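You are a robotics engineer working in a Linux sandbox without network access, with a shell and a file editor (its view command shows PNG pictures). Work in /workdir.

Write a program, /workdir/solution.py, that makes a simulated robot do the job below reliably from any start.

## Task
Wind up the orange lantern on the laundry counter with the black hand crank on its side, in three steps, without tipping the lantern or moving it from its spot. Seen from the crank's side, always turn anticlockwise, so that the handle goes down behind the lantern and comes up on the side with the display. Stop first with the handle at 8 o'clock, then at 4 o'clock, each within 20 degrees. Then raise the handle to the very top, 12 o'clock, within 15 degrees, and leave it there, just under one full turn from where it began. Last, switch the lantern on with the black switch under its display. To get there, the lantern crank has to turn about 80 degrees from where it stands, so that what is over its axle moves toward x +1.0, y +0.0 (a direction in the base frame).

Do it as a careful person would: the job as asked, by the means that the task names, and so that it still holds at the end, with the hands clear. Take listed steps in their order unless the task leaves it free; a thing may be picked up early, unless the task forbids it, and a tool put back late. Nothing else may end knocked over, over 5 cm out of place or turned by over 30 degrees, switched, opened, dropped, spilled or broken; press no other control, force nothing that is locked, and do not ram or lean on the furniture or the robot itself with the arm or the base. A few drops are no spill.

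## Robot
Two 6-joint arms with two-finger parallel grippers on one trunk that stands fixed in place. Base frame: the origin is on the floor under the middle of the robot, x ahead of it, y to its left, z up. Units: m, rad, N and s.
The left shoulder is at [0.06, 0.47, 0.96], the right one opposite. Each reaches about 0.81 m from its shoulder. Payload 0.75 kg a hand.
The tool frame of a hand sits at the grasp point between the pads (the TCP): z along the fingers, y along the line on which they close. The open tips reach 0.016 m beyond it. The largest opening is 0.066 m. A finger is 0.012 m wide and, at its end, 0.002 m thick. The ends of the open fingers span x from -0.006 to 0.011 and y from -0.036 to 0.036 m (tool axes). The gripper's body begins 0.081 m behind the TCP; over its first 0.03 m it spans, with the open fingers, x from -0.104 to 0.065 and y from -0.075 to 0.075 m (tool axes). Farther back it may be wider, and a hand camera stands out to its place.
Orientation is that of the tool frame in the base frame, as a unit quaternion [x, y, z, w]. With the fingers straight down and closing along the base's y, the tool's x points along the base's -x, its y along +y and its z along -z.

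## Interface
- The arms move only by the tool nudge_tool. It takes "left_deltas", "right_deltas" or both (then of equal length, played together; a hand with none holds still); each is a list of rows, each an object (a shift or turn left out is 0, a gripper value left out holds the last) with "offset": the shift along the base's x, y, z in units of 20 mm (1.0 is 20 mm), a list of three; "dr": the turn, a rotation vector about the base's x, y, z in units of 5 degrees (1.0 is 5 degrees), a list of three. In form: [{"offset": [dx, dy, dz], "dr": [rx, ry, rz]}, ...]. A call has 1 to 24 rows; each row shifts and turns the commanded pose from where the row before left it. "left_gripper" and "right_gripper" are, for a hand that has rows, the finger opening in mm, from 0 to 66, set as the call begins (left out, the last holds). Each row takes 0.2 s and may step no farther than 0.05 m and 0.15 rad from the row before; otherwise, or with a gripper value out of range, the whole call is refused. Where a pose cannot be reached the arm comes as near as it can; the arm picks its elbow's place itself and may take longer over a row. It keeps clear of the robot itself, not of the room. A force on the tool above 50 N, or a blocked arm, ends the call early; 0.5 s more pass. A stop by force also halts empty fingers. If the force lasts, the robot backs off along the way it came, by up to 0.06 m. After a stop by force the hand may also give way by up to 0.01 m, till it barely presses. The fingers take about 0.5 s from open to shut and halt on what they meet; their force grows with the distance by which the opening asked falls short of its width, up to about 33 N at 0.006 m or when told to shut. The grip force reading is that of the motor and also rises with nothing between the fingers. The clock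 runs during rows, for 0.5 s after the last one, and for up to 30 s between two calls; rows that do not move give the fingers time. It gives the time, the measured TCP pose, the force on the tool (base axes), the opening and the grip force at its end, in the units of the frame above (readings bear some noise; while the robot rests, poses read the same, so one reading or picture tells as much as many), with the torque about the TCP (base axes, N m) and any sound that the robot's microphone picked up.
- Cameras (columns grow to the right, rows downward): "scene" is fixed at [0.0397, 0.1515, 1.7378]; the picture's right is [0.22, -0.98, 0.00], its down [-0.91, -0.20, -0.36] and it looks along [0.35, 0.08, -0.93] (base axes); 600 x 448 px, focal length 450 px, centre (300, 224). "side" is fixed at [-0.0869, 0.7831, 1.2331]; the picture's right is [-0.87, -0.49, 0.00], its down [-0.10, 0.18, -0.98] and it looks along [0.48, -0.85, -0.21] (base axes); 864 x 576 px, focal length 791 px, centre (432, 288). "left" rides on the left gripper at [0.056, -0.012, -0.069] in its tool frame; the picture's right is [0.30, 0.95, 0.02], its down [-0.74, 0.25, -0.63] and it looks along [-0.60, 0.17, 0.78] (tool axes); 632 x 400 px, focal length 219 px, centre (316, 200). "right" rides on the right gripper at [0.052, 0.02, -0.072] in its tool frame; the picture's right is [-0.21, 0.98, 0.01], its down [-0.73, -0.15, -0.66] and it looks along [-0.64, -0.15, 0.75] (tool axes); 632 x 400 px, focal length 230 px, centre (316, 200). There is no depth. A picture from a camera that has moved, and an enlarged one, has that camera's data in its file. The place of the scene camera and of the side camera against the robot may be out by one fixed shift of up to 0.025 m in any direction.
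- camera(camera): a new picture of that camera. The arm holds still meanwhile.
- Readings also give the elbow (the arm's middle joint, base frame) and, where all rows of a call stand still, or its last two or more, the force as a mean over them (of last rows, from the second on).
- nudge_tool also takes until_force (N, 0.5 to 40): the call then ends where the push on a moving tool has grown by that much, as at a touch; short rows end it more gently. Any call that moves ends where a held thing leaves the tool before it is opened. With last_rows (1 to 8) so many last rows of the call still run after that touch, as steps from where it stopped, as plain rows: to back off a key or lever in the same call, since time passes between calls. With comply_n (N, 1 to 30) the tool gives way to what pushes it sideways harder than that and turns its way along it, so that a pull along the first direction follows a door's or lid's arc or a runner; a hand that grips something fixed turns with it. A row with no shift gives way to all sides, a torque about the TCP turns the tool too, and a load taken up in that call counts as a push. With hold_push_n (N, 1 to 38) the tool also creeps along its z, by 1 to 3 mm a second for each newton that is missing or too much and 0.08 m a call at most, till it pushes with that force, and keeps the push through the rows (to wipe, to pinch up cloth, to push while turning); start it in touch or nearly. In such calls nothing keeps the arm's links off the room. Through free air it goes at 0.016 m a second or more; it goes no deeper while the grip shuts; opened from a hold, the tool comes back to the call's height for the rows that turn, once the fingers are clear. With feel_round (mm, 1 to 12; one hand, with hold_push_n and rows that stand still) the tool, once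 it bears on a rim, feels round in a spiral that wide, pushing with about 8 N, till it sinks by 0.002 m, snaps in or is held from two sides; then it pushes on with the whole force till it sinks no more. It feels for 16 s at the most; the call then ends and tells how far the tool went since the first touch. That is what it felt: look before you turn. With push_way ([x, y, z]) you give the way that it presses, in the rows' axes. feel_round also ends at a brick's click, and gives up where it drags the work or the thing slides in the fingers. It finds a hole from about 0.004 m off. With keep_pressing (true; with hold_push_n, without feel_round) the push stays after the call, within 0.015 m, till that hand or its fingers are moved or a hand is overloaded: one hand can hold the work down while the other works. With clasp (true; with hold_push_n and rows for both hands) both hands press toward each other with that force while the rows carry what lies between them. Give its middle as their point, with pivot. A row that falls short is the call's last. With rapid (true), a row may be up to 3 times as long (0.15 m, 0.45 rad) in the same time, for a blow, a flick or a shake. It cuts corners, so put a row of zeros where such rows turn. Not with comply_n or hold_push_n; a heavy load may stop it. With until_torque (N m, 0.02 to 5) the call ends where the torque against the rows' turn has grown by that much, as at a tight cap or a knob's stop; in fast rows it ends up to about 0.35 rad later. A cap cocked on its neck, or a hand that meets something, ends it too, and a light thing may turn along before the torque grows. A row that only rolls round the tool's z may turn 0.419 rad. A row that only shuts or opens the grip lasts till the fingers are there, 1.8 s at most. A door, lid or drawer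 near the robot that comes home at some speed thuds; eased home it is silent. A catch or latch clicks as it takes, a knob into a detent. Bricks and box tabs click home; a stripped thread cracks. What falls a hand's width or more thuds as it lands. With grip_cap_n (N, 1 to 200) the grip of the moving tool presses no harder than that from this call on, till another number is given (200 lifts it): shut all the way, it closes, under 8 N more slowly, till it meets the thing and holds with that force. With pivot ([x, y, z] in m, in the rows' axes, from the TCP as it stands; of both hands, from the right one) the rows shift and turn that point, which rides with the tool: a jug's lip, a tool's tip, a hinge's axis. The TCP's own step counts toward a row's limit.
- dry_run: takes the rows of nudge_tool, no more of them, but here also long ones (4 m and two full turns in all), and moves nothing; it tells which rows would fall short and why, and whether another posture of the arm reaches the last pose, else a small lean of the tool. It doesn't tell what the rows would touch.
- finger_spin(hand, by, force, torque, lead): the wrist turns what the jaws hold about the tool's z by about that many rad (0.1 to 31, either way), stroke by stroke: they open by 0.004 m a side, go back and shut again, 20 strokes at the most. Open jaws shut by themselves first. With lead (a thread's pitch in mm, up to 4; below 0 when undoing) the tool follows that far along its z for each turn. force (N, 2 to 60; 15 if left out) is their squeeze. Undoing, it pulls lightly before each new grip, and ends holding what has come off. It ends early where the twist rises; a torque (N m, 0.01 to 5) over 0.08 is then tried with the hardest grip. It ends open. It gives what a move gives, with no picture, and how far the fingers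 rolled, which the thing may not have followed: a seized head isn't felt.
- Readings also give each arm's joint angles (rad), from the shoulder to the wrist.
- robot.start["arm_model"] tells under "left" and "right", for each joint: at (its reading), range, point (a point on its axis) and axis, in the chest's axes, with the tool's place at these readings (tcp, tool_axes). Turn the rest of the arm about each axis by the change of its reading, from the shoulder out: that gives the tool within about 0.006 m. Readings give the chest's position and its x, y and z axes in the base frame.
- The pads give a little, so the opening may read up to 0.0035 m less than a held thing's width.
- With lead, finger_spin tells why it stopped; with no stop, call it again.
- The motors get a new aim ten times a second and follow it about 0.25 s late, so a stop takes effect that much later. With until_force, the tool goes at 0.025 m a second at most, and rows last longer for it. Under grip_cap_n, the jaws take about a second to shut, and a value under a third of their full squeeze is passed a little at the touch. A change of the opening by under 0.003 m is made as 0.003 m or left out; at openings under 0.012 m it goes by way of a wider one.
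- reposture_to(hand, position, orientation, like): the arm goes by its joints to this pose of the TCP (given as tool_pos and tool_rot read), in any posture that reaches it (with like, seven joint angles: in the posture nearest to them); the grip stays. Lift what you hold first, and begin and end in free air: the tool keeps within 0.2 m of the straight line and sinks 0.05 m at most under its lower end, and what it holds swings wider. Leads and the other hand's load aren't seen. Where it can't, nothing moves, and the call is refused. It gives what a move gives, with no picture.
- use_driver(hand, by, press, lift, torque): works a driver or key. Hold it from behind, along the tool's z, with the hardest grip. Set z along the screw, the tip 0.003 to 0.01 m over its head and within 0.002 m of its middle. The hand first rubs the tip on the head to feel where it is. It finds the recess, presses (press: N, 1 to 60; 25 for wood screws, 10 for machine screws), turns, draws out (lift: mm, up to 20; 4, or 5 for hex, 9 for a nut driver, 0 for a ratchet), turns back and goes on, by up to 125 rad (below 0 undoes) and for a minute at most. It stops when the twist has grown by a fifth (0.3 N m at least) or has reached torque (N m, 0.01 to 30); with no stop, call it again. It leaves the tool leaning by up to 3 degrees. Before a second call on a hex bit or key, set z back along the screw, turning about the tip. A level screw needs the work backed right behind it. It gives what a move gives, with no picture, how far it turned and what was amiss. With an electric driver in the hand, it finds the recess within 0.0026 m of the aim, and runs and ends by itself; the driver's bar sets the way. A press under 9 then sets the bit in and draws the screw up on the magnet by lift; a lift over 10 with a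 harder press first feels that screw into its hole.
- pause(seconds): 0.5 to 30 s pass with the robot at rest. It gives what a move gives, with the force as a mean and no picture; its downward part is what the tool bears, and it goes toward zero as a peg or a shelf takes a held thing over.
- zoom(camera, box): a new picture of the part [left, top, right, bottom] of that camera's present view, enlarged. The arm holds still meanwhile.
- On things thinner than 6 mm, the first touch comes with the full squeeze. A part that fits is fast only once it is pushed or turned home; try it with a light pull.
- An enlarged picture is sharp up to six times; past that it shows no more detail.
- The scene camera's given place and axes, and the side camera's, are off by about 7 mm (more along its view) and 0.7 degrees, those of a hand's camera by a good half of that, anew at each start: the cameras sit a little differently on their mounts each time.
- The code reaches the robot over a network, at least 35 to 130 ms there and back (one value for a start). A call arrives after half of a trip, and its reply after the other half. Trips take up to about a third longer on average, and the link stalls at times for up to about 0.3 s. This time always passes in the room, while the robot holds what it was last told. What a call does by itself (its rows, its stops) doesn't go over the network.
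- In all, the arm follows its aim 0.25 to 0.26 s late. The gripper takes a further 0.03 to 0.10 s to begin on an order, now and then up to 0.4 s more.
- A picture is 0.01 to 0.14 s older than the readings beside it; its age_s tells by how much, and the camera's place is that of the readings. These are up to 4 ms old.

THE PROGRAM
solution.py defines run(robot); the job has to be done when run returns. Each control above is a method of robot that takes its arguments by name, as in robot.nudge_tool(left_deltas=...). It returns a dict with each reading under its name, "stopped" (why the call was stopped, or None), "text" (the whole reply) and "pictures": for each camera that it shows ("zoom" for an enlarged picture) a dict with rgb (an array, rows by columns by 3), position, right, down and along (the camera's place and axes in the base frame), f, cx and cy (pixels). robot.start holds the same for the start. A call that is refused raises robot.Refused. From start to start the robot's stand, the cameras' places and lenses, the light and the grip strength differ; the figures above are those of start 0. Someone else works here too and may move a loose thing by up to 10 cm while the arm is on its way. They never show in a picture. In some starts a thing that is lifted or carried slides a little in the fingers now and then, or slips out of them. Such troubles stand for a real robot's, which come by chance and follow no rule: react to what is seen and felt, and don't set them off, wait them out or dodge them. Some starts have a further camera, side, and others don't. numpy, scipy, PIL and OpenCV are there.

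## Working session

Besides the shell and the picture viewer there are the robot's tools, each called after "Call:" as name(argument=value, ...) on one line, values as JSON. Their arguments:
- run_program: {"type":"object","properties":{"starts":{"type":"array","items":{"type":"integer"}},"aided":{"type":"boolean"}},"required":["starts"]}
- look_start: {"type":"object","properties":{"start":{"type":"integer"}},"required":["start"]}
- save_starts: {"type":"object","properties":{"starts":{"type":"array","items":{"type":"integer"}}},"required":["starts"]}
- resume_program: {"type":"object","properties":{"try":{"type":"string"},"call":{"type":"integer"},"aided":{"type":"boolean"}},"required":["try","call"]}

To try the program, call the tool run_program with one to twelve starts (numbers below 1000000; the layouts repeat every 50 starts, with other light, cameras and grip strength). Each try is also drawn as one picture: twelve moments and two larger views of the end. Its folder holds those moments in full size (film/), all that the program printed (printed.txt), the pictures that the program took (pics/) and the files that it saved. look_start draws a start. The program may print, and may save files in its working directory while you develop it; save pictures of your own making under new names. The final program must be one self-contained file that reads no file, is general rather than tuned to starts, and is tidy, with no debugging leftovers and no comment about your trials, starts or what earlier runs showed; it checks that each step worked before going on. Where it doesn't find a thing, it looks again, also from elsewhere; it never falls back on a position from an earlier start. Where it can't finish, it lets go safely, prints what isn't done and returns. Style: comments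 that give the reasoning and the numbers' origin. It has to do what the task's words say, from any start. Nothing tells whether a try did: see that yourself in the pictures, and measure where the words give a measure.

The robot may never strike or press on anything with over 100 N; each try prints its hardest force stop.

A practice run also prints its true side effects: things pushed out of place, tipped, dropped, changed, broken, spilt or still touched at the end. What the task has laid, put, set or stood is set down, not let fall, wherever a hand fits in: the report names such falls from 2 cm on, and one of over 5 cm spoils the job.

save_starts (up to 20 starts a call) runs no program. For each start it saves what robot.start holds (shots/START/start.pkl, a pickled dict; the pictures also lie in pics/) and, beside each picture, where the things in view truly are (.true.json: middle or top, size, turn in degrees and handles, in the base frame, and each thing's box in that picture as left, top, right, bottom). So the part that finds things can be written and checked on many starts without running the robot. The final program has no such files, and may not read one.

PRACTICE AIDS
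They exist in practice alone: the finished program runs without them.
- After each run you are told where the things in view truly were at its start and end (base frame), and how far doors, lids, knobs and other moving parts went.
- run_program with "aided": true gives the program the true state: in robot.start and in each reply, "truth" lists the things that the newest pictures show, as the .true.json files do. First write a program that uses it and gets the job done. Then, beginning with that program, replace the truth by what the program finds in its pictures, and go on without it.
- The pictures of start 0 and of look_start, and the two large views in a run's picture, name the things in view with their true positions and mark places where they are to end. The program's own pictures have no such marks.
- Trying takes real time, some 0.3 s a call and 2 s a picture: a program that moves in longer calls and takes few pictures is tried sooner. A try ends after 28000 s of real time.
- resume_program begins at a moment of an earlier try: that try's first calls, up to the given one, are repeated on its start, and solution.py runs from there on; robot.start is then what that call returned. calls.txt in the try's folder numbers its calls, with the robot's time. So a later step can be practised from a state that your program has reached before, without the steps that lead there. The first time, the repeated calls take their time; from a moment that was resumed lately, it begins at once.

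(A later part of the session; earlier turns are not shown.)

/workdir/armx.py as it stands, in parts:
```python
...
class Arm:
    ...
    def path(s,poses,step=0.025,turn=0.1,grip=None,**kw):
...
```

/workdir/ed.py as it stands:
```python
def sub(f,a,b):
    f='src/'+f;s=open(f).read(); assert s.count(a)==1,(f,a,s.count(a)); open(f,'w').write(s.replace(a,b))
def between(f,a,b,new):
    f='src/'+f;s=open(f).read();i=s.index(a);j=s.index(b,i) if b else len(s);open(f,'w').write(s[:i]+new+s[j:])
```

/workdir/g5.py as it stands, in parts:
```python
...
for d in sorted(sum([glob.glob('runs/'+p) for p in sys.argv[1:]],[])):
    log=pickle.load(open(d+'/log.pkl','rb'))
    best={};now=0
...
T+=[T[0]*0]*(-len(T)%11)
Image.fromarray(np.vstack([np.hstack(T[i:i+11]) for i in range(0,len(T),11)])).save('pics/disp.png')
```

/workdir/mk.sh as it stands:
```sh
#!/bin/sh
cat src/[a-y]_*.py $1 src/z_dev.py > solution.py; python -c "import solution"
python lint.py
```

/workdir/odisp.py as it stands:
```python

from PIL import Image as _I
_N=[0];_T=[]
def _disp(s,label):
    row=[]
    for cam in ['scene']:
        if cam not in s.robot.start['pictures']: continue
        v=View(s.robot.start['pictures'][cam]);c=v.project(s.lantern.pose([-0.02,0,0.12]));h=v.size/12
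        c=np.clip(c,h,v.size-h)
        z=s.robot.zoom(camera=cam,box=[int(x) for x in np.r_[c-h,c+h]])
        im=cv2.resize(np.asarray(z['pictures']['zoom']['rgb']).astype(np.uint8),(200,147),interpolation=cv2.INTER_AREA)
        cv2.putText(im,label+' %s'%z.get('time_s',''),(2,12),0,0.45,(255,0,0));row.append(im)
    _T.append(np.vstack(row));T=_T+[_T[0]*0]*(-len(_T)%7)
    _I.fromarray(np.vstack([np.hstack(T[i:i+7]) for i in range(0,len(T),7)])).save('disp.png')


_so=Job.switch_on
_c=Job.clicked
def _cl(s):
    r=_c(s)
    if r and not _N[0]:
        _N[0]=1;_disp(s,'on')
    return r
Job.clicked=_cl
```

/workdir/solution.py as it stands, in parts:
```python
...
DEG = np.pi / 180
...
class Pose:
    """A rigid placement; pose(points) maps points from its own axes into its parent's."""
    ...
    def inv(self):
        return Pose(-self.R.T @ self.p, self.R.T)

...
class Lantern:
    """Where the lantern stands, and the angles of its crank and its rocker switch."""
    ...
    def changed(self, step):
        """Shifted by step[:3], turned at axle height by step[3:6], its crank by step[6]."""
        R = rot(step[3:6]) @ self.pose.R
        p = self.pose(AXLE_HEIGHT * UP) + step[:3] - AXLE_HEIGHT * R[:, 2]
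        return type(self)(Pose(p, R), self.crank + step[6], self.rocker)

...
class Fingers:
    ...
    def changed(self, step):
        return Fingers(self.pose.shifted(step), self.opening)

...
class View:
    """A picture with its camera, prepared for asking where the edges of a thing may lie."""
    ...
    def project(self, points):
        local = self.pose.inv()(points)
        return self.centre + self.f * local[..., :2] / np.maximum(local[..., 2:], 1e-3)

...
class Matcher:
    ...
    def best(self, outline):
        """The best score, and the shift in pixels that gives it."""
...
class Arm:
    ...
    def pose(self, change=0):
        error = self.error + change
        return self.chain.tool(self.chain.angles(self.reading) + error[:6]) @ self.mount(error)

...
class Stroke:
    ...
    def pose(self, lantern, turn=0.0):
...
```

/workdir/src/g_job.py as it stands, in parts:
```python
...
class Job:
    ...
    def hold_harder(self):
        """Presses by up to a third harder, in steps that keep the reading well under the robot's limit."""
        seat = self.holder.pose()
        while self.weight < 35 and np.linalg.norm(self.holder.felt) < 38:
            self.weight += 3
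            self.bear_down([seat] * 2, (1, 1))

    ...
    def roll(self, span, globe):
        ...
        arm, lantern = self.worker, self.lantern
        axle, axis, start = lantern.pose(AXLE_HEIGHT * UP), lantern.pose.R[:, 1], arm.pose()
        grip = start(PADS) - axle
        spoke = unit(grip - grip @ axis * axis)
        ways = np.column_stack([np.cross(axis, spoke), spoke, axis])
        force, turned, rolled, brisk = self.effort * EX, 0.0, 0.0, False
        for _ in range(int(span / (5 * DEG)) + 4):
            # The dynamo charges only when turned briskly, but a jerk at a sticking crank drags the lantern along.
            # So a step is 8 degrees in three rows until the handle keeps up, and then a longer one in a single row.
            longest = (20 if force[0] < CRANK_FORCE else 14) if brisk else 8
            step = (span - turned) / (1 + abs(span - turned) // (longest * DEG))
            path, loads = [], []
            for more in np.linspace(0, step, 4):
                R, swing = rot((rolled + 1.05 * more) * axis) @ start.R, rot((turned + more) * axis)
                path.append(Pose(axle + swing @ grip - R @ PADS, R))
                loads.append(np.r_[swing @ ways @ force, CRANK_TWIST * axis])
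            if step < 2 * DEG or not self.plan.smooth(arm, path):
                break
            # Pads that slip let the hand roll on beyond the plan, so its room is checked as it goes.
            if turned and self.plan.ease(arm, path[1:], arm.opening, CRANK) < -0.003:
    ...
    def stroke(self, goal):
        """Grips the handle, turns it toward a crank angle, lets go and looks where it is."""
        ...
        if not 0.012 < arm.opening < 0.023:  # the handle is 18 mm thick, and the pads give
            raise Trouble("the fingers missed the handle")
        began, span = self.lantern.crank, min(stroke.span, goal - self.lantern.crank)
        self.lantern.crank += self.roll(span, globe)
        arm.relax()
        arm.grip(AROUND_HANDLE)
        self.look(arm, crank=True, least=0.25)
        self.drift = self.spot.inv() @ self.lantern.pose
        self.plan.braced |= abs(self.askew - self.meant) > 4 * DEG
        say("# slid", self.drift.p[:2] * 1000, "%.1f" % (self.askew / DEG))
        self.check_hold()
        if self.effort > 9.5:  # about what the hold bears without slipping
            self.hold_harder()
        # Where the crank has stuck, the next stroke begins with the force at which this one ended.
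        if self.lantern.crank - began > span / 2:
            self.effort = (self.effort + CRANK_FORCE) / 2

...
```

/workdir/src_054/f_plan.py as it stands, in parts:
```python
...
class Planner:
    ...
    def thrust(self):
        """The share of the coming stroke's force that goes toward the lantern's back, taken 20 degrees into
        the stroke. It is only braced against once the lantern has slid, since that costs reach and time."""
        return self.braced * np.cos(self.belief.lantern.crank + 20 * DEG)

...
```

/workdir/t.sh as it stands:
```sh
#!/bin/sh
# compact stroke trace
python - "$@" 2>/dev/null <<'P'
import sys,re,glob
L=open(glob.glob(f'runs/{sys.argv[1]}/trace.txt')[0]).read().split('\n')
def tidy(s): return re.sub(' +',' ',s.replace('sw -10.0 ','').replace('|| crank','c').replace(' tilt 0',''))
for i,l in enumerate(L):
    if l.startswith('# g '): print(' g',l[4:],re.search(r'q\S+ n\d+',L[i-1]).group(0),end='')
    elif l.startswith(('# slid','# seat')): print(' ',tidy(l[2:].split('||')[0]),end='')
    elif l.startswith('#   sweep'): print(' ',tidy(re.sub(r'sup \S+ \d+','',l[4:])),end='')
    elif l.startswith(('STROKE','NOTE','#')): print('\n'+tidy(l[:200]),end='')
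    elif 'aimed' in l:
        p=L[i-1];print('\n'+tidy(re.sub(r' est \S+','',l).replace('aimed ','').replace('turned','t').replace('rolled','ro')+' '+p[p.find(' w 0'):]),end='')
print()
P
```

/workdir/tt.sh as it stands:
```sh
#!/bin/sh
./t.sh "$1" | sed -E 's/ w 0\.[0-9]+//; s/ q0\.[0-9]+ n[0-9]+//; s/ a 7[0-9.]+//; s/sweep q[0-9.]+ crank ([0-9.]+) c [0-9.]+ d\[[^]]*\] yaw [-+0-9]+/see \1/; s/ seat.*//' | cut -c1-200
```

Call:
run_program(starts=[9,102,63], aided=true)

```text
start 9: the program ran to its end; ended at 353 s after 231 calls; force stops 0; side effects: none; picture: runs/057_start9/film.png
truly, at the start (base frame, m): lantern crank middle [0.525, 0.051, 0.982], turned to 40.0 degrees (shut 0.0, open 360.0); lantern switch middle [0.455, -0.011, 0.921], turned to -10.0 degrees (shut -10.0, open 10.0); wind-up lantern middle [0.504, -0.01, 0.987], turned -89.0 degrees; canvas shoe middle [0.471, -0.35, 0.913], turned -3.0 degrees; hand towel middle [0.557, 0.474, 0.938], its own corners [[0.385, 0.451, 0.82], [0.707, 0.463, 0.809], [0.719, 0.479, 0.841], [0.403, 0.497, 0.821]], 12% lying open; shoe dryer button middle [0.573, -0.388, 0.896], slid to -0.0 (shut 0.0, open 0.003)
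truly, at the end (base frame, m): lantern crank middle [0.493, 0.055, 0.99], turned to 355.7 degrees (shut 0.0, open 360.0); lantern switch middle [0.45, -0.009, 0.921], turned to 10.0 degrees (shut -10.0, open 10.0); wind-up lantern middle [0.499, -0.006, 0.987], turned -86.0 degrees; canvas shoe middle [0.471, -0.35, 0.913], turned -3.0 degrees; shoe dryer button middle [0.573, -0.388, 0.896], slid to -0.0 (shut 0.0, open 0.003); tea towel middle [0.693, 0.391, 1.19], its own corners [[0.549, 0.387, 1.087], [0.822, 0.375, 1.096], [0.831, 0.404, 1.089], [0.559, 0.407, 1.098]], 12% lying open
truly, parts that move: lantern crank turns from 0 (shut) to 360 (open) degrees: 40 at the start, 40 to 355.7 on the way, 355.7 at the end; lantern switch turns from -10 (shut) to 10 (open) degrees: -10 at the start, -10 to 10 on the way, 10 at the end; shoe dryer button slides from 0 (shut) to 3 (open) mm: -0 at the start, -0 to -0 on the way, -0 at the end; sewing drawer slides from 0 (shut) to 390 (open) mm: 0 at the start, 0 to 0 on the way, 0 at the end
The handle rests +0 degrees from 8 o'clock.
The handle rests +0 degrees from 4 o'clock.
The handle rests -4 degrees from 12 o'clock.
The switch has clicked over.
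{'tilt': 0, 'back': 0.3, 'top': 355.7, 'shift': 7, 'yaw': 3.0, 't': 352.6} || crank 355.7 sw 10.0 d[-5  4] yaw +3 tilt 0 [] ['pressed 3 [-54.2  -0.9  54.2] ']

start 102: the program ran to its end; ended at 374 s after 254 calls; force stops 0; side effects: none; picture: runs/057_start102/film.png
truly, at the start (base frame, m): lantern crank middle [0.412, 0.158, 0.981], turned to 40.0 degrees (shut 0.0, open 360.0); lantern switch middle [0.418, 0.064, 0.919], turned to -10.0 degrees (shut -10.0, open 10.0); wind-up lantern middle [0.447, 0.104, 0.986], turned -37.0 degrees; canvas shoe middle [0.469, -0.239, 0.912], turned 3.0 degrees; hand towel middle [0.466, 0.59, 0.936], its own corners [[0.298, 0.548, 0.818], [0.617, 0.595, 0.808], [0.627, 0.612, 0.84], [0.311, 0.596, 0.82]], 12% lying open; shoe dryer button middle [0.575, -0.266, 0.895], slid to -0.0 (shut 0.0, open 0.003); tea towel middle [0.61, 0.521, 1.188], its own corners [[0.467, 0.502, 1.085], [0.741, 0.519, 1.094], [0.746, 0.55, 1.087], [0.476, 0.523, 1.096]], 12% lying open
truly, at the end (base frame, m): lantern crank middle [0.392, 0.127, 0.989], turned to 357.1 degrees (shut 0.0, open 360.0); lantern switch middle [0.416, 0.053, 0.92], turned to 10.0 degrees (shut -10.0, open 10.0); wind-up lantern middle [0.444, 0.094, 0.986], turned -34.0 degrees; canvas shoe middle [0.469, -0.239, 0.912], turned 3.0 degrees
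truly, parts that move: lantern crank turns from 0 (shut) to 360 (open) degrees: 40 at the start, 40 to 357.1 on the way, 357.1 at the end; lantern switch turns from -10 (shut) to 10 (open) degrees: -10 at the start, -10 to 10 on the way, 10 at the end; shoe dryer button slides from 0 (shut) to 3 (open) mm: -0 at the start, -0 to -0 on the way, -0 at the end; sewing drawer slides from 0 (shut) to 390 (open) mm: 0 at the start, 0 to 0 on the way, 0 at the end
The handle rests -0 degrees from 8 o'clock.
The handle rests +0 degrees from 4 o'clock.
The handle rests -2 degrees from 12 o'clock.
The switch has clicked over.
{'tilt': 0, 'back': 1.4, 'top': 357.1, 'shift': 10, 'yaw': 7.0, 't': 373.7} || crank 357.1 sw 10.0 d[ -3 -10] yaw +3 tilt 0 [] ['pressed 3 [-55.   -0.8  55.4] ']

start 63: the program ran to its end; ended at 455 s after 305 calls; force stops 0; side effects: none; picture: runs/057_start63/film.png
truly, at the start (base frame, m): lantern crank middle [0.546, -0.074, 0.987], turned to 40.0 degrees (shut 0.0, open 360.0); lantern switch middle [0.454, -0.057, 0.925], turned to -10.0 degrees (shut -10.0, open 10.0); wind-up lantern middle [0.485, -0.095, 0.991], turned -141.0 degrees; canvas shoe middle [0.421, -0.443, 0.917], turned -8.0 degrees; shoe dryer button middle [0.519, -0.49, 0.9], slid to -0.0 (shut 0.0, open 0.003); hand towel middle [0.583, 0.37, 0.942], its own corners [[0.41, 0.362, 0.824], [0.732, 0.345, 0.814], [0.746, 0.36, 0.846], [0.433, 0.407, 0.825]], 12% lying open
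truly, at the end (base frame, m): lantern crank middle [0.52, -0.044, 0.994], turned to 352.6 degrees (shut 0.0, open 360.0); lantern switch middle [0.444, -0.049, 0.926], turned to 10.0 degrees (shut -10.0, open 10.0); wind-up lantern middle [0.476, -0.087, 0.991], turned -140.0 degrees; canvas shoe middle [0.421, -0.443, 0.917], turned -8.0 degrees; shoe dryer button middle [0.519, -0.49, 0.9], slid to -0.0 (shut 0.0, open 0.003); tea towel middle [0.711, 0.274, 1.194], its own corners [[0.567, 0.284, 1.091], [0.838, 0.246, 1.1], [0.85, 0.275, 1.093], [0.58, 0.302, 1.102]], 12% lying open; hand towel middle [0.583, 0.37, 0.942], its own corners [[0.41, 0.362, 0.824], [0.732, 0.345, 0.814], [0.746, 0.36, 0.846], [0.433, 0.407, 0.825]], 12% lying open
truly, parts that move: lantern crank turns from 0 (shut) to 360 (open) degrees: 40 at the start, 40 to 352.6 on the way, 352.6 at the end; lantern switch turns from -10 (shut) to 10 (open) degrees: -10 at the start, -10 to 10 on the way, 10 at the end; shoe dryer button slides from 0 (shut) to 3 (open) mm: -0 at the start, -0 to -0 on the way, -0 at the end; sewing drawer slides from 0 (shut) to 390 (open) mm: 0 at the start, 0 to 0 on the way, 0 at the end
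The handle rests -2 degrees from 8 o'clock.
The handle rests -2 degrees from 4 o'clock.
The handle rests -7 degrees from 12 o'clock.
The switch has clicked over.
{'tilt': 0, 'back': 0.2, 'top': 352.6, 'shift': 12, 'yaw': 20.0, 't': 454.6} || crank 352.6 sw 10.0 d[-9  8] yaw +1 tilt 0 [] ['pressed 6 [-53.4   2.2  56.7] ']
```

```bash
cd /workdir && ./tt.sh '057_start102' | sed -E 's/ felt \[[^]]*\]//' | head -60; cat > g6.py <<'E'
# display before the press (hand camera) and the globe after the click (scene zoom)
from solution import *
import pickle,sys,glob,os
from PIL import Image
T=[]
for d in sorted(sum([glob.glob('runs/'+p+'*') for p in sys.argv[1:]],[])):
    log=pickle.load(open(d+'/log.pkl','rb'));best=(0,np.zeros((86,150,3),np.uint8))
    for e in log:
        if 'pic' not in e or len(e['step'])<7: continue
        g=e['guess'];L=Lantern(Pose(g[0],g[1]),g[2]).changed(e['step'])
        cam=Pose(*e['cam']);c=L.pose.inv()(cam.p)-[-0.045,0,0.09];face=-c[0]/np.linalg.norm(c)
        if face<0.3 or np.linalg.norm(c)>0.2 or g[2]<340*DEG: continue
        v=View(e['pic']);v.pose=cam
        ys,zs=np.linspace(0.045,-0.045,150),np.linspace(0.125,0.07,86)
        Y,Z=np.meshgrid(ys,zs);P=np.dstack([np.full_like(Y,-0.046),Y,Z])
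        t=cv2.remap(np.asarray(e['pic']['rgb']).astype(np.uint8),v.project(L.pose(P)).astype(np.float32),None,cv2.INTER_CUBIC)
        q=t[40:70,35:115,1].mean()*face**.3
        if q>best[0]: best=q,t
    t=best[1];cv2.putText(t,d[5:].replace('start',' '),(2,12),0,0.45,(255,255,255))
    a=cv2.resize(np.array(Image.open(d+'/disp.png'))[:147,:200],(150,110)) if os.path.exists(d+'/disp.png') else np.zeros((110,150,3),np.uint8)
    T.append(np.vstack([t,a]))
T+=[T[0]*0]*(-len(T)%6)
Image.fromarray(np.vstack([np.hstack(T[i:i+6]) for i in range(0,len(T),6)])).save('pics/disp.png')
E
python g6.py 057
```

```text
  see 40.8
# held 18.0 0.008 [ 2. 0.9 30.6] gap 0.0835753944023973 
STROKE 38/110:80 e10 False
 8.0 t 7.4 ro 8.8 P [7. 0. 0.] r 43.4 c 47.6 d[ 0 -1] yaw +0 g 0.2
 19.5 t 19.0 ro 21.7 P [ 7.2 1.7 -0.4] r 43.5 c 59.3 d[ 0 -1] yaw +0 g 0.1
 31.1 t 29.8 ro 35.1 P [ 7.4 3. -1.1] r 43.6 c 69.1 d[ 0 -1] yaw +0 g 0.2
 42.3 t 38.4 ro 49.1 P [ 8. 3.2 -1.3] r 45.8 c 76.0 d[ 0 -1] yaw +0 g 0.1
 45.3 t 46.1 ro 57.4 P [ 9.5 3.3 -0.9] r 46.3 c 82.9 d[ 0 -1] yaw +0 g 0.0
 57.3 t 57.0 ro 69.8 P [ 9.2 3.6 -0.6] r 49.3 c 89.8 d[ 0 -1] yaw +0 g 0.0  see 90.4  slid [ 1.1 -1.2] 0.3 
STROKE 38/70:30 e11 True
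 7.4 t 6.6 ro 8.4 P [8.1 0. 0. ] r 44.8 c 94.8 d[0 0] yaw +0 g 0.4
 18.0 t 16.3 ro 21.5 P [ 8.4 1.5 -0.7] r 46.0 c 103.7 d[0 0] yaw +0 g 0.4
 29.5 t 24.5 ro 36.2 P [ 9.1 1.7 -2. ] r 47.6 c 109.7 d[0 0] yaw +0 g 0.4
 29.5 t 30.0 ro 42.3 P [11.1 1.5 -2.9] r 48.7 c 114.9 d[0 0] yaw +0 g 0.4  see 114.9  slid [ 0.8 -1.8] 0.4 
STROKE 42/54:5 e12 True
 4.8 t 2.4 ro 6.0 P [9. 0. 0.] r 44.5 c 116.3 d[0 0] yaw +0 g 0.1
 4.8 t 5.3 ro 9.6 P [ 9.9 -0.3 -0.1] r 44.4 c 119.0 d[-1 0] yaw +0 g 0.3  see 119.5  slid [ 0.3 -2.2] 0.2 
# stop 119.51857740886973 c 119.1 d[-1 0] yaw +0
STROKE 34/50:40 e9 True
 6.7 t 6.8 ro 7.9 P [8.4 0. 0. ] r 44.9 c 125.5 d[-1 0] yaw +0 g 0.1
 17.9 t 18.8 ro 20.2 P [8.3 0.5 0. ] r 44.9 c 137.3 d[-1 0] yaw +0 g 0.0
 29.5 t 29.9 ro 32.0 P [ 8. -0.2 -1.5] r 44.8 c 148.3 d[-1 0] yaw +0 g 0.1
 40.2 t 37.6 ro 44.2 P [ 7.8 -1.3 -1.6] r 45.1 c 154.5 d[-1 -1] yaw +1 g 0.6
 40.2 t 42.3 ro 48.2 P [ 8.8 -2.6 -1.5] r 44.5 c 155.6 d[-1 -2] yaw +2 g 2.1  see 155.7  slid [-1.7 -2.2] 3.0 
STROKE 38/46:42 e3 True
 7.0 t 8.6 ro 8.7 P [7.5 0. 0. ] r 45.0 c 155.8 d[-2 -5] yaw +6 g 3.3  see 156.7  slid [-4.5 -3.4] 6.1 
# held 18.0 -0.012 [-3.3 -1.2 29.3] gap 0.0813690188959154 
STROKE 34/46:42 e5 True
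 6.9 t 5.2 ro 8.7 P [7.5 0. 0. ] r 46.3 c 161.8 d[-3 -6] yaw +6 g 0.1
 17.3 t 17.5 ro 23.0 P [ 8.2 -0.2 0.5] r 46.5 c 174.0 d[-3 -6] yaw +6 g 0.0
 29.6 t 26.2 ro 37.3 P [ 8.1 0.9 -0.5] r 47.7 c 182.9 d[-3 -6] yaw +6 g 0.1
 33.9 t 33.3 ro 47.3 P [ 9.5 1.3 -0.4] r 48.3 c 189.7 d[-3 -6] yaw +6 g 0.0  see 189.6  slid [-6.2 -3.8] 6.2 
STROKE 34/46:50 e4 True
 7.2 t 5.6 ro 9.0 P [8.4 0. 0. ] r 46.4 c 195.9 d[-2 -6] yaw +6 g 0.4
 16.8 t 17.1 ro 22.5 P [ 9. -0.1 0.5] r 46.6 c 207.6 d[-2 -6] yaw +6 g 0.4
 28.2 t 28.1 ro 35.5 P [8.9 0.2 1.2] r 46.7 c 218.8 d[-2 -6] yaw +6 g 0.4
 39.3 t 39.5 ro 48.9 P [8.9 1. 1.2] r 47.0 c 230.3 d[-2 -6] yaw +6 g 0.3  see 229.6  slid [-6. -4.] 6.8 
STROKE 34/2:10 e9 True
 5.2 t 3.0 ro 6.4 P [7.9 0. 0. ] r 45.6 c 233.7 d[-2 -6] yaw +7 g 0.7
 10.4 t 9.0 ro 15.2 P [ 8.8 0.6 -0.6] r 45.7 c 240.5 d[-2 -6] yaw +7 g 0.7  see 240.2  slid [-5.6 -4.7] 7.4 
# stop 240.17309393897767 c 240.7 d[-2 -6] yaw +7
# held 18.0 0.008 [ 5.1 9.3 35.2] gap 0.08455813638093602 
STROKE 26/26:39 e8 True
 7.8 t 2.9 ro 8.8 P [8.2 0. 0. ] r 45.1 c 242.4 d[-2 -6] yaw +7 g 0.1
 10.1 t 7.9 ro 17.5 P [10.2 1.6 -1.7] r 45.7 c 246.5 d[-2 -7] yaw +7 g 0.4
 18.3 t 14.0 ro 29.6 P [11. 2.5 -2.3] r 45.3 c 251.5 d[-2 -7] yaw +7 g 0.4
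 20.2 t 20.9 ro 37.5 P [12.7 3.5 -3.2] r 45.4 c 258.2 d[-2 -7] yaw +7 g 0.7  see 258.8  slid [-5.4 -5.2] 8.0 
STROKE 42/-42:49 e12 False
 7.0 t 12.5 ro 8.9 P [12.4 0. 0. ] r 46.8 c 271.4 d[-2 -7] yaw +7 g 0.3
 24.7 t 27.4 ro 22.4 P [10.2 0.5 -1.9] r 47.1 c 286.4 d[-2 -7] yaw +7 g 0.2
 38.2 t 40.7 ro 34.4 P [ 9.2 1.1 -3. ] r 47.1 c 300.0 d[-2 -7] yaw +7 g 0.2
 49.1 t 50.2 ro 43.8 P [ 8.2 1.6 -3.2] r 46.9 c 309.5 d[-2 -7] yaw +7 g 0.2  see 309.9  slid [-5.6 -4.9] 8.0 
STROKE 38/-50:47 e11 True
 7.8 t 8.7 ro 9.1 P [7.4 0. 0. ] r 46.2 c 318.6 d[-2 -7] yaw +7 g 0.5
 27.7 t 24.6 ro 29.3 P [ 7. 0.2 -2.5] r 46.2 c 335.1 d[-2 -7] yaw +7 g 0.4
 31.9 t 29.2 ro 37.6 P [ 8.2 -0.8 -3.5] r 46.5 c 340.1 d[-2 -7] yaw +7 g 0.3
 37.9 t 36.6 ro 47.4 P [ 9.3 -0.6 -4.3] r 46.6 c 348.0 d[-2 -7] yaw +7 g 0.3
 46.6 t 45.5 ro 58.5 P [ 9.8 -1.1 -4.2] r 46.7 c 356.8 d[-2 -7] yaw +7 g 0.3  see 357.9  slid [-6. -4.4] 7.3 
# stop 357.8506591246979 c 357.1 d[-2 -7] yaw +7
# press left [-30. 15. -45.]
```

View /workdir/pics/disp.png

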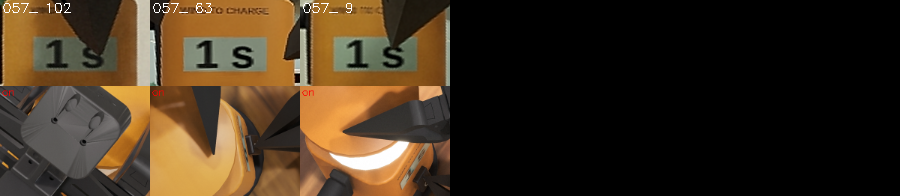

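```bash
cd /workdir && cat > e1.py <<'E'
from ed import *
g='g_job.py'
between(g,'''            # So a step is 8 degrees in three rows''','''            path, loads = [], []''','''            # So a step is up to 8 degrees in three rows until the handle keeps up, and then up to 20 in a single row.
            step = (span - turned) / (1 + abs(span - turned) // ((20 if brisk else 8) * DEG))
''')
sub(g,'''        self.plan.braced |= abs(self.askew - self.meant) > 4 * DEG
''','''        # Under the plain hold the lantern begins to slip at about 8 N.
        self.plan.braced |= self.effort > 8 or abs(self.askew - self.meant) > 4 * DEG
''')
sub(g,'''        if self.effort > 9.5:  # about what the hold bears without slipping
            self.hold_harder()
''','')
sub('f_plan.py','''the stroke. It is only braced against once the lantern has slid, since that costs reach and time."""''','''the stroke. Bracing against it costs reach and time, so it counts only where the hold needs that."""''')
E
python e1.py; ./mk.sh; ./mk.sh odisp.py >/dev/null
```

```text
unused member Fit support
```

Call:
run_program(starts=[9,102,63,7,3], aided=true)

```text
start 9: the program ran to its end; ended at 360 s after 217 calls; force stops 0; side effects: none; picture: runs/058_start9/film.png
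truly, at the start (base frame, m): lantern crank middle [0.525, 0.051, 0.982], turned to 40.0 degrees (shut 0.0, open 360.0); lantern switch middle [0.455, -0.011, 0.921], turned to -10.0 degrees (shut -10.0, open 10.0); wind-up lantern middle [0.504, -0.01, 0.987], turned -89.0 degrees; canvas shoe middle [0.471, -0.35, 0.913], turned -3.0 degrees; hand towel middle [0.557, 0.474, 0.938], its own corners [[0.385, 0.451, 0.82], [0.707, 0.463, 0.809], [0.719, 0.479, 0.841], [0.403, 0.497, 0.821]], 12% lying open; shoe dryer button middle [0.573, -0.388, 0.896], slid to -0.0 (shut 0.0, open 0.003)
truly, at the end (base frame, m): lantern crank middle [0.498, 0.053, 0.99], turned to 354.7 degrees (shut 0.0, open 360.0); lantern switch middle [0.454, -0.011, 0.921], turned to 10.0 degrees (shut -10.0, open 10.0); wind-up lantern middle [0.504, -0.008, 0.987], turned -87.0 degrees; canvas shoe middle [0.471, -0.35, 0.913], turned -3.0 degrees; shoe dryer button middle [0.573, -0.388, 0.896], slid to -0.0 (shut 0.0, open 0.003); tea towel middle [0.693, 0.391, 1.19], its own corners [[0.549, 0.387, 1.087], [0.822, 0.375, 1.096], [0.831, 0.404, 1.089], [0.559, 0.407, 1.098]], 12% lying open
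truly, parts that move: lantern crank turns from 0 (shut) to 360 (open) degrees: 40 at the start, 40 to 354.7 on the way, 354.7 at the end; lantern switch turns from -10 (shut) to 10 (open) degrees: -10 at the start, -10 to 10 on the way, 10 at the end; shoe dryer button slides from 0 (shut) to 3 (open) mm: -0 at the start, -0 to -0 on the way, -0 at the end; sewing drawer slides from 0 (shut) to 390 (open) mm: 0 at the start, 0 to 0 on the way, 0 at the end
The handle rests -0 degrees from 8 o'clock.
The handle rests -0 degrees from 4 o'clock.
The handle rests -5 degrees from 12 o'clock.
The switch has clicked over.
{'tilt': 0, 'back': 0.4, 'top': 354.7, 'shift': 4, 'yaw': 2.0, 't': 360.3} || crank 354.7 sw 10.0 d[0 2] yaw +2 tilt 0 [] ['pressed 3 [-54.1  -0.2  55.3] ']

start 102: the program ran to its end; ended at 294 s after 204 calls; force stops 0; side effects: none; picture: runs/058_start102/film.png
truly, at the start (base frame, m): lantern crank middle [0.412, 0.158, 0.981], turned to 40.0 degrees (shut 0.0, open 360.0); lantern switch middle [0.418, 0.064, 0.919], turned to -10.0 degrees (shut -10.0, open 10.0); wind-up lantern middle [0.447, 0.104, 0.986], turned -37.0 degrees; canvas shoe middle [0.469, -0.239, 0.912], turned 3.0 degrees; hand towel middle [0.466, 0.59, 0.936], its own corners [[0.298, 0.548, 0.818], [0.617, 0.595, 0.808], [0.627, 0.612, 0.84], [0.311, 0.596, 0.82]], 12% lying open; shoe dryer button middle [0.575, -0.266, 0.895], slid to -0.0 (shut 0.0, open 0.003); tea towel middle [0.61, 0.521, 1.188], its own corners [[0.467, 0.502, 1.085], [0.741, 0.519, 1.094], [0.746, 0.55, 1.087], [0.476, 0.523, 1.096]], 12% lying open
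truly, at the end (base frame, m): lantern crank middle [0.396, 0.137, 0.989], turned to 356.6 degrees (shut 0.0, open 360.0); lantern switch middle [0.416, 0.063, 0.92], turned to 10.0 degrees (shut -10.0, open 10.0); wind-up lantern middle [0.446, 0.102, 0.986], turned -37.0 degrees; canvas shoe middle [0.469, -0.239, 0.912], turned 3.0 degrees; tea towel middle [0.61, 0.521, 1.188], its own corners [[0.467, 0.502, 1.085], [0.741, 0.519, 1.094], [0.746, 0.55, 1.087], [0.476, 0.523, 1.096]], 12% lying open
truly, parts that move: lantern crank turns from 0 (shut) to 360 (open) degrees: 40 at the start, 40 to 356.6 on the way, 356.6 at the end; lantern switch turns from -10 (shut) to 10 (open) degrees: -10 at the start, -10 to 10 on the way, 10 at the end; shoe dryer button slides from 0 (shut) to 3 (open) mm: -0 at the start, -0 to -0 on the way, -0 at the end; sewing drawer slides from 0 (shut) to 390 (open) mm: 0 at the start, 0 to 0 on the way, 0 at the end
The handle rests -4 degrees from 8 o'clock.
The handle rests +1 degrees from 4 o'clock.
The handle rests -3 degrees from 12 o'clock.
The switch has clicked over.
{'tilt': 0, 'back': 0.1, 'top': 356.6, 'shift': 2, 'yaw': 1.0, 't': 294.1} || crank 356.6 sw 10.0 d[-1 -2] yaw +0 tilt 0 [] ['pressed 3 [-56.3  -0.5  56.8] ']

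start 63: the program ran to its end; ended at 429 s after 294 calls; force stops 0; side effects: none; picture: runs/058_start63/film.png
truly, at the start (base frame, m): lantern crank middle [0.546, -0.074, 0.987], turned to 40.0 degrees (shut 0.0, open 360.0); lantern switch middle [0.454, -0.057, 0.925], turned to -10.0 degrees (shut -10.0, open 10.0); wind-up lantern middle [0.485, -0.095, 0.991], turned -141.0 degrees; canvas shoe middle [0.421, -0.443, 0.917], turned -8.0 degrees; shoe dryer button middle [0.519, -0.49, 0.9], slid to -0.0 (shut 0.0, open 0.003); hand towel middle [0.583, 0.37, 0.942], its own corners [[0.41, 0.362, 0.824], [0.732, 0.345, 0.814], [0.746, 0.36, 0.846], [0.433, 0.407, 0.825]], 12% lying open
truly, at the end (base frame, m): lantern crank middle [0.494, -0.032, 0.989], turned to 327.6 degrees (shut 0.0, open 360.0); lantern switch middle [0.44, -0.074, 0.925], turned to -10.0 degrees (shut -10.0, open 10.0); wind-up lantern middle [0.485, -0.095, 0.991], turned -115.0 degrees; canvas shoe middle [0.421, -0.443, 0.917], turned -8.0 degrees; shoe dryer button middle [0.519, -0.49, 0.9], slid to -0.0 (shut 0.0, open 0.003); tea towel middle [0.711, 0.274, 1.194], its own corners [[0.567, 0.284, 1.091], [0.838, 0.246, 1.1], [0.85, 0.275, 1.093], [0.58, 0.302, 1.102]], 12% lying open; hand towel middle [0.583, 0.37, 0.942], its own corners [[0.41, 0.362, 0.824], [0.732, 0.345, 0.814], [0.746, 0.36, 0.846], [0.433, 0.407, 0.825]], 12% lying open
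truly, parts that move: lantern crank turns from 0 (shut) to 360 (open) degrees: 40 at the start, 40 to 327.7 on the way, 327.6 at the end; lantern switch turns from -10 (shut) to 10 (open) degrees: -10 at the start, -10 to -10 on the way, -10 at the end; shoe dryer button slides from 0 (shut) to 3 (open) mm: -0 at the start, -0 to -0 on the way, -0 at the end; sewing drawer slides from 0 (shut) to 390 (open) mm: 0 at the start, 0 to 0 on the way, 0 at the end
The handle rests -1 degrees from 8 o'clock.
The handle rests +2 degrees from 4 o'clock.
Letting go: the lantern slides away under the hand
While letting go: the right arm was held up on its way
Not done: bringing the handle to rest at 12 o'clock
Not done: switching the lantern on
Not done: leaving the lantern on its spot, facing as it did
{'tilt': 0, 'back': 1.7, 'top': 327.7, 'shift': 3, 'yaw': 28.0, 't': 429.3} || crank 327.6 sw -10.0 d[0 0] yaw +26 tilt 0 ['# LOOK AGAIN'] []

start 7: the program ran to its end; ended at 270 s after 173 calls; force stops 0; side effects: none; picture: runs/058_start7/film.png
truly, at the start (base frame, m): lantern crank middle [0.446, 0.126, 0.996], turned to 40.0 degrees (shut 0.0, open 360.0); lantern switch middle [0.453, 0.032, 0.935], turned to -10.0 degrees (shut -10.0, open 10.0); wind-up lantern middle [0.483, 0.072, 1.001], turned -36.0 degrees; canvas shoe middle [0.461, -0.284, 0.927], turned -1.0 degrees; hand towel middle [0.521, 0.542, 0.951], its own corners [[0.35, 0.514, 0.834], [0.672, 0.536, 0.823], [0.683, 0.552, 0.855], [0.367, 0.561, 0.835]], 12% lying open
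truly, at the end (base frame, m): lantern crank middle [0.432, 0.103, 1.004], turned to 357.4 degrees (shut 0.0, open 360.0); lantern switch middle [0.456, 0.029, 0.935], turned to 10.0 degrees (shut -10.0, open 10.0); wind-up lantern middle [0.483, 0.07, 1.001], turned -34.0 degrees; canvas shoe middle [0.461, -0.284, 0.927], turned -1.0 degrees; tea towel middle [0.66, 0.463, 1.204], its own corners [[0.516, 0.455, 1.101], [0.79, 0.451, 1.11], [0.798, 0.481, 1.102], [0.526, 0.475, 1.112]], 12% lying open; hand towel middle [0.521, 0.542, 0.951], its own corners [[0.35, 0.514, 0.834], [0.672, 0.536, 0.823], [0.683, 0.552, 0.855], [0.367, 0.561, 0.835]], 12% lying open
truly, parts that move: lantern crank turns from 0 (shut) to 360 (open) degrees: 40 at the start, 40 to 357.4 on the way, 357.4 at the end; lantern switch turns from -10 (shut) to 10 (open) degrees: -10 at the start, -10 to 10 on the way, 10 at the end; shoe dryer button slides from 0 (shut) to 3 (open) mm: -0 at the start, -0 to -0 on the way, -0 at the end; sewing drawer slides from 0 (shut) to 390 (open) mm: 62.7 at the start, 62.7 to 62.7 on the way, 62.7 at the end
The handle rests -3 degrees from 8 o'clock.
The handle rests -1 degrees from 4 o'clock.
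The handle rests -3 degrees from 12 o'clock.
The switch has clicked over.
{'tilt': 0, 'back': 0.2, 'top': 357.4, 'shift': 2, 'yaw': 2.0, 't': 269.6} || crank 357.4 sw 10.0 d[ 0 -2] yaw +2 tilt 0 [] ['pressed 12 [-53.5  -0.7  62.7]']

start 3: the program ran to its end; ended at 388 s after 233 calls; force stops 1, the hardest at 50 N; side effects: lantern was pushed out of place; picture: runs/058_start3/film.png
truly, at the start (base frame, m): lantern crank middle [0.478, 0.138, 0.984], turned to 40.0 degrees (shut 0.0, open 360.0); lantern switch middle [0.406, 0.079, 0.923], turned to -10.0 degrees (shut -10.0, open 10.0); wind-up lantern middle [0.455, 0.078, 0.989], turned -91.0 degrees; canvas shoe middle [0.448, -0.257, 0.915], turned 0.0 degrees; hand towel middle [0.49, 0.571, 0.939], its own corners [[0.32, 0.538, 0.822], [0.641, 0.568, 0.811], [0.652, 0.584, 0.843], [0.336, 0.586, 0.823]], 12% lying open; tea towel middle [0.63, 0.495, 1.192], its own corners [[0.487, 0.484, 1.089], [0.76, 0.486, 1.098], [0.768, 0.516, 1.09], [0.496, 0.504, 1.1]], 12% lying open; shoe dryer button middle [0.552, -0.289, 0.898], slid to -0.0 (shut 0.0, open 0.003)
truly, at the end (base frame, m): lantern crank middle [0.431, 0.04, 0.992], turned to 354.9 degrees (shut 0.0, open 360.0); lantern switch middle [0.407, -0.032, 0.923], turned to 10.0 degrees (shut -10.0, open 10.0); wind-up lantern middle [0.454, -0.016, 0.989], turned -71.0 degrees; canvas shoe middle [0.449, -0.261, 0.915], turned 0.0 degrees; shoe dryer button middle [0.552, -0.289, 0.898], slid to -0.0 (shut 0.0, open 0.003); shoe dryer middle [0.713, -0.17, 0.948], turned -87.0 degrees
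truly, parts that move: lantern crank turns from 0 (shut) to 360 (open) degrees: 40 at the start, 40 to 354.9 on the way, 354.9 at the end; lantern switch turns from -10 (shut) to 10 (open) degrees: -10 at the start, -10 to 10 on the way, 10 at the end; shoe dryer button slides from 0 (shut) to 3 (open) mm: -0 at the start, -0 to -0 on the way, -0 at the end; sewing drawer slides from 0 (shut) to 390 (open) mm: 0 at the start, 0 to 0 on the way, 0 at the end
The handle rests -0 degrees from 8 o'clock.
Letting go: the holding hand is off the cap
The handle rests -1 degrees from 4 o'clock.
Letting go: the left arm was held up on its way
While letting go: the left arm was held up on its way
While letting go: the left arm was held up on its way
While letting go: the right arm was held up on its way
The handle rests -5 degrees from 12 o'clock.
The switch has clicked over.
{'tilt': 17, 'back': 2.5, 'top': 354.9, 'shift': 145, 'yaw': 28.0, 't': 388.2} || crank 354.9 sw 10.0 d[ -1 -94] yaw +20 tilt 0 ['# LOOK AGAIN', 'NOTE stopped in row 6 (left hand): the force on the tool passed its limit at 50 N (the rea'] ['pressed 9 [-54.6   0.1  55.1] ']
```

```bash
cd /workdir && grep -nE "^(# (turned|held|stop|TROUBLE|LOOK|seat)|STROKE|NOTE)" runs/058_start3/trace.txt | cut -c1-130 | sed 's/sw -10.0 //' | head -50
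```

```text
18:# held 18.0 0.008 [ 8.2 11.6 35.3] gap 0.08048942463739178
19:# seat [-0.   1.6  0.3] || crank 40.0 d[1 0] yaw +1 tilt 0
21:STROKE 46/26:80 e-0 False
41:# seat [ 0.6 -0.4  0.2] || crank 52.5 d[ 4 -3] yaw +0 tilt 0
43:STROKE 46/18:68 e0 True
74:# seat [-0.6  0.3  0.2] || crank 120.0 d[ 4 -2] yaw +0 tilt 0
75:# stop 119.95766883820404 || crank 120.0 d[ 4 -2] yaw +0 tilt 0
82:# held 18.0 -0.012 [-3.5 -5.1 27.8] gap 0.07774786926653389
83:# seat [ 0.2 -1.3 -0.3] || crank 120.0 d[ 4 -3] yaw +0 tilt 0
86:STROKE 42/30:60 e0 True
112:# seat [ 0.2 -1.3 -0.3] || crank 156.1 d[ 4 -1] yaw +1 tilt 0
114:STROKE 42/34:82 e0 True
140:# seat [-0.1 -2.6 -0.4] || crank 218.4 d[3 0] yaw +2 tilt 0
142:STROKE 46/38:22 e10 True
160:# LOOK AGAIN
164:# seat [-22.6 -20.   -0.4] || crank 240.6 d[26 17] yaw +18 tilt 0
165:# TROUBLE the holding hand is off the cap
199:# held 23.0 0.008 [ 4.4  2.4 32. ] gap 0.06316907255852569
200:# seat [ 1.4 -0.7  0.4] || crank 240.6 d[ -23 -136] yaw +5 tilt 0
202:# stop 239.07305199146538 || crank 240.6 d[ -23 -136] yaw +5 tilt 0
207:# turned 8.786625022092242 || crank 240.6 d[ -24 -136] yaw -3 tilt 0
208:STROKE 42/-38:59 e1 False
212:# TROUBLE the left arm was held up on its way
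216:NOTE stopped in row 6 (left hand): the force on the tool passed its limit at 50 N (the readings are from after the stop); the 
242:# held 22.0 0.008 [-2.1 -1.4 29.3] gap 0.0680139661546483
243:# seat [0.3 1.  0.5] || crank 238.4 d[ -1 -96] yaw +28 tilt 0
245:STROKE 42/2:119 e3 False
287:# seat [-0.4 -0.6  0.5] || crank 354.9 d[ -1 -96] yaw +28 tilt 0
288:# stop 355.3396035273428 || crank 354.9 d[ -1 -96] yaw +28 tilt 0
306:NOTE None {'heard': 'click'}
317:# turned 1.532066918378707 || crank 354.9 sw 10.0 d[ -2 -94] yaw +20 tilt 0
```

```bash
cd /workdir && grep -nE "^(# (turned|held|stop|TROUBLE|LOOK|seat)|NOTE)" runs/058_start63/trace.txt | cut -c1-110 | sed 's/sw -10.0 //' | head -40
```

```text
18:# held 24.0 0.008 [ 5.8  3.8 34.9] gap 0.06146217069487641
19:# seat [ 1.7 -0.5  0.2] || crank 40.0 d[0 0] yaw +0 tilt 0
22:# turned 5.344573114376965 || crank 40.0 d[-2 -1] yaw +5 tilt 0
25:# turned 12.342255137930714 || crank 40.0 d[-3 -1] yaw +12 tilt 0
28:# turned 19.90886481795788 || crank 40.0 d[-3 -2] yaw +20 tilt 0
51:# seat [2.5 1.6 1.2] || crank 58.0 d[-3 -2] yaw +20 tilt 0
74:# seat [2.5 2.  1.3] || crank 72.0 d[-3 -2] yaw +20 tilt 0
102:# seat [2.3 2.1 1.1] || crank 74.1 d[-3 -2] yaw +20 tilt 0
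127:# seat [2.6 2.2 1.3] || crank 90.2 d[-3 -2] yaw +20 tilt 0
152:# seat [3.1 2.  1.2] || crank 105.6 d[-3 -2] yaw +20 tilt 0
177:# seat [3.1 1.6 1.3] || crank 117.9 d[-3 -2] yaw +21 tilt 0
178:# stop 119.0684989623615 || crank 117.9 d[-3 -2] yaw +21 tilt 0
199:# seat [2.6 1.8 1.3] || crank 131.8 d[-3 -2] yaw +21 tilt 0
205:# held 24.0 -0.012 [-3.7 -2.7 29.4] gap 0.05912647269193591
206:# seat [0.3 0.2 0.6] || crank 131.8 d[-3 -2] yaw +21 tilt 0
229:# seat [ 0.4 -0.1  0.5] || crank 145.2 d[-3 -2] yaw +22 tilt 0
249:# seat [ 0.2 -0.5  0.6] || crank 165.6 d[-3 -1] yaw +23 tilt 0
278:# seat [ 0.3 -0.7  0.6] || crank 188.3 d[-3 -1] yaw +23 tilt 0
303:# seat [-0.1 -0.8  0.5] || crank 215.4 d[-3 -1] yaw +23 tilt 0
309:# held 24.0 0.008 [ 4.6  5.5 34.4] gap 0.06144297555318352
310:# seat [0.1 1.4 0.4] || crank 215.4 d[-3 -1] yaw +23 tilt 0
335:# seat [-0.1  1.9  0.3] || crank 241.5 d[-3 -1] yaw +23 tilt 0
336:# stop 241.57383922018101 || crank 241.5 d[-3 -1] yaw +23 tilt 0
366:# seat [-0.   1.9  0.2] || crank 271.2 d[-3 -1] yaw +23 tilt 0
391:# seat [0.4 1.6 0.2] || crank 300.1 d[-3 -1] yaw +23 tilt 0
419:# seat [0.9 0.8 0.2] || crank 327.6 d[-2  0] yaw +24 tilt 0
424:# LOOK AGAIN
441:# seat [-1.7  0.8  0.7] || crank 327.7 d[0 0] yaw +26 tilt 0
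442:# TROUBLE the lantern slides away under the hand
```

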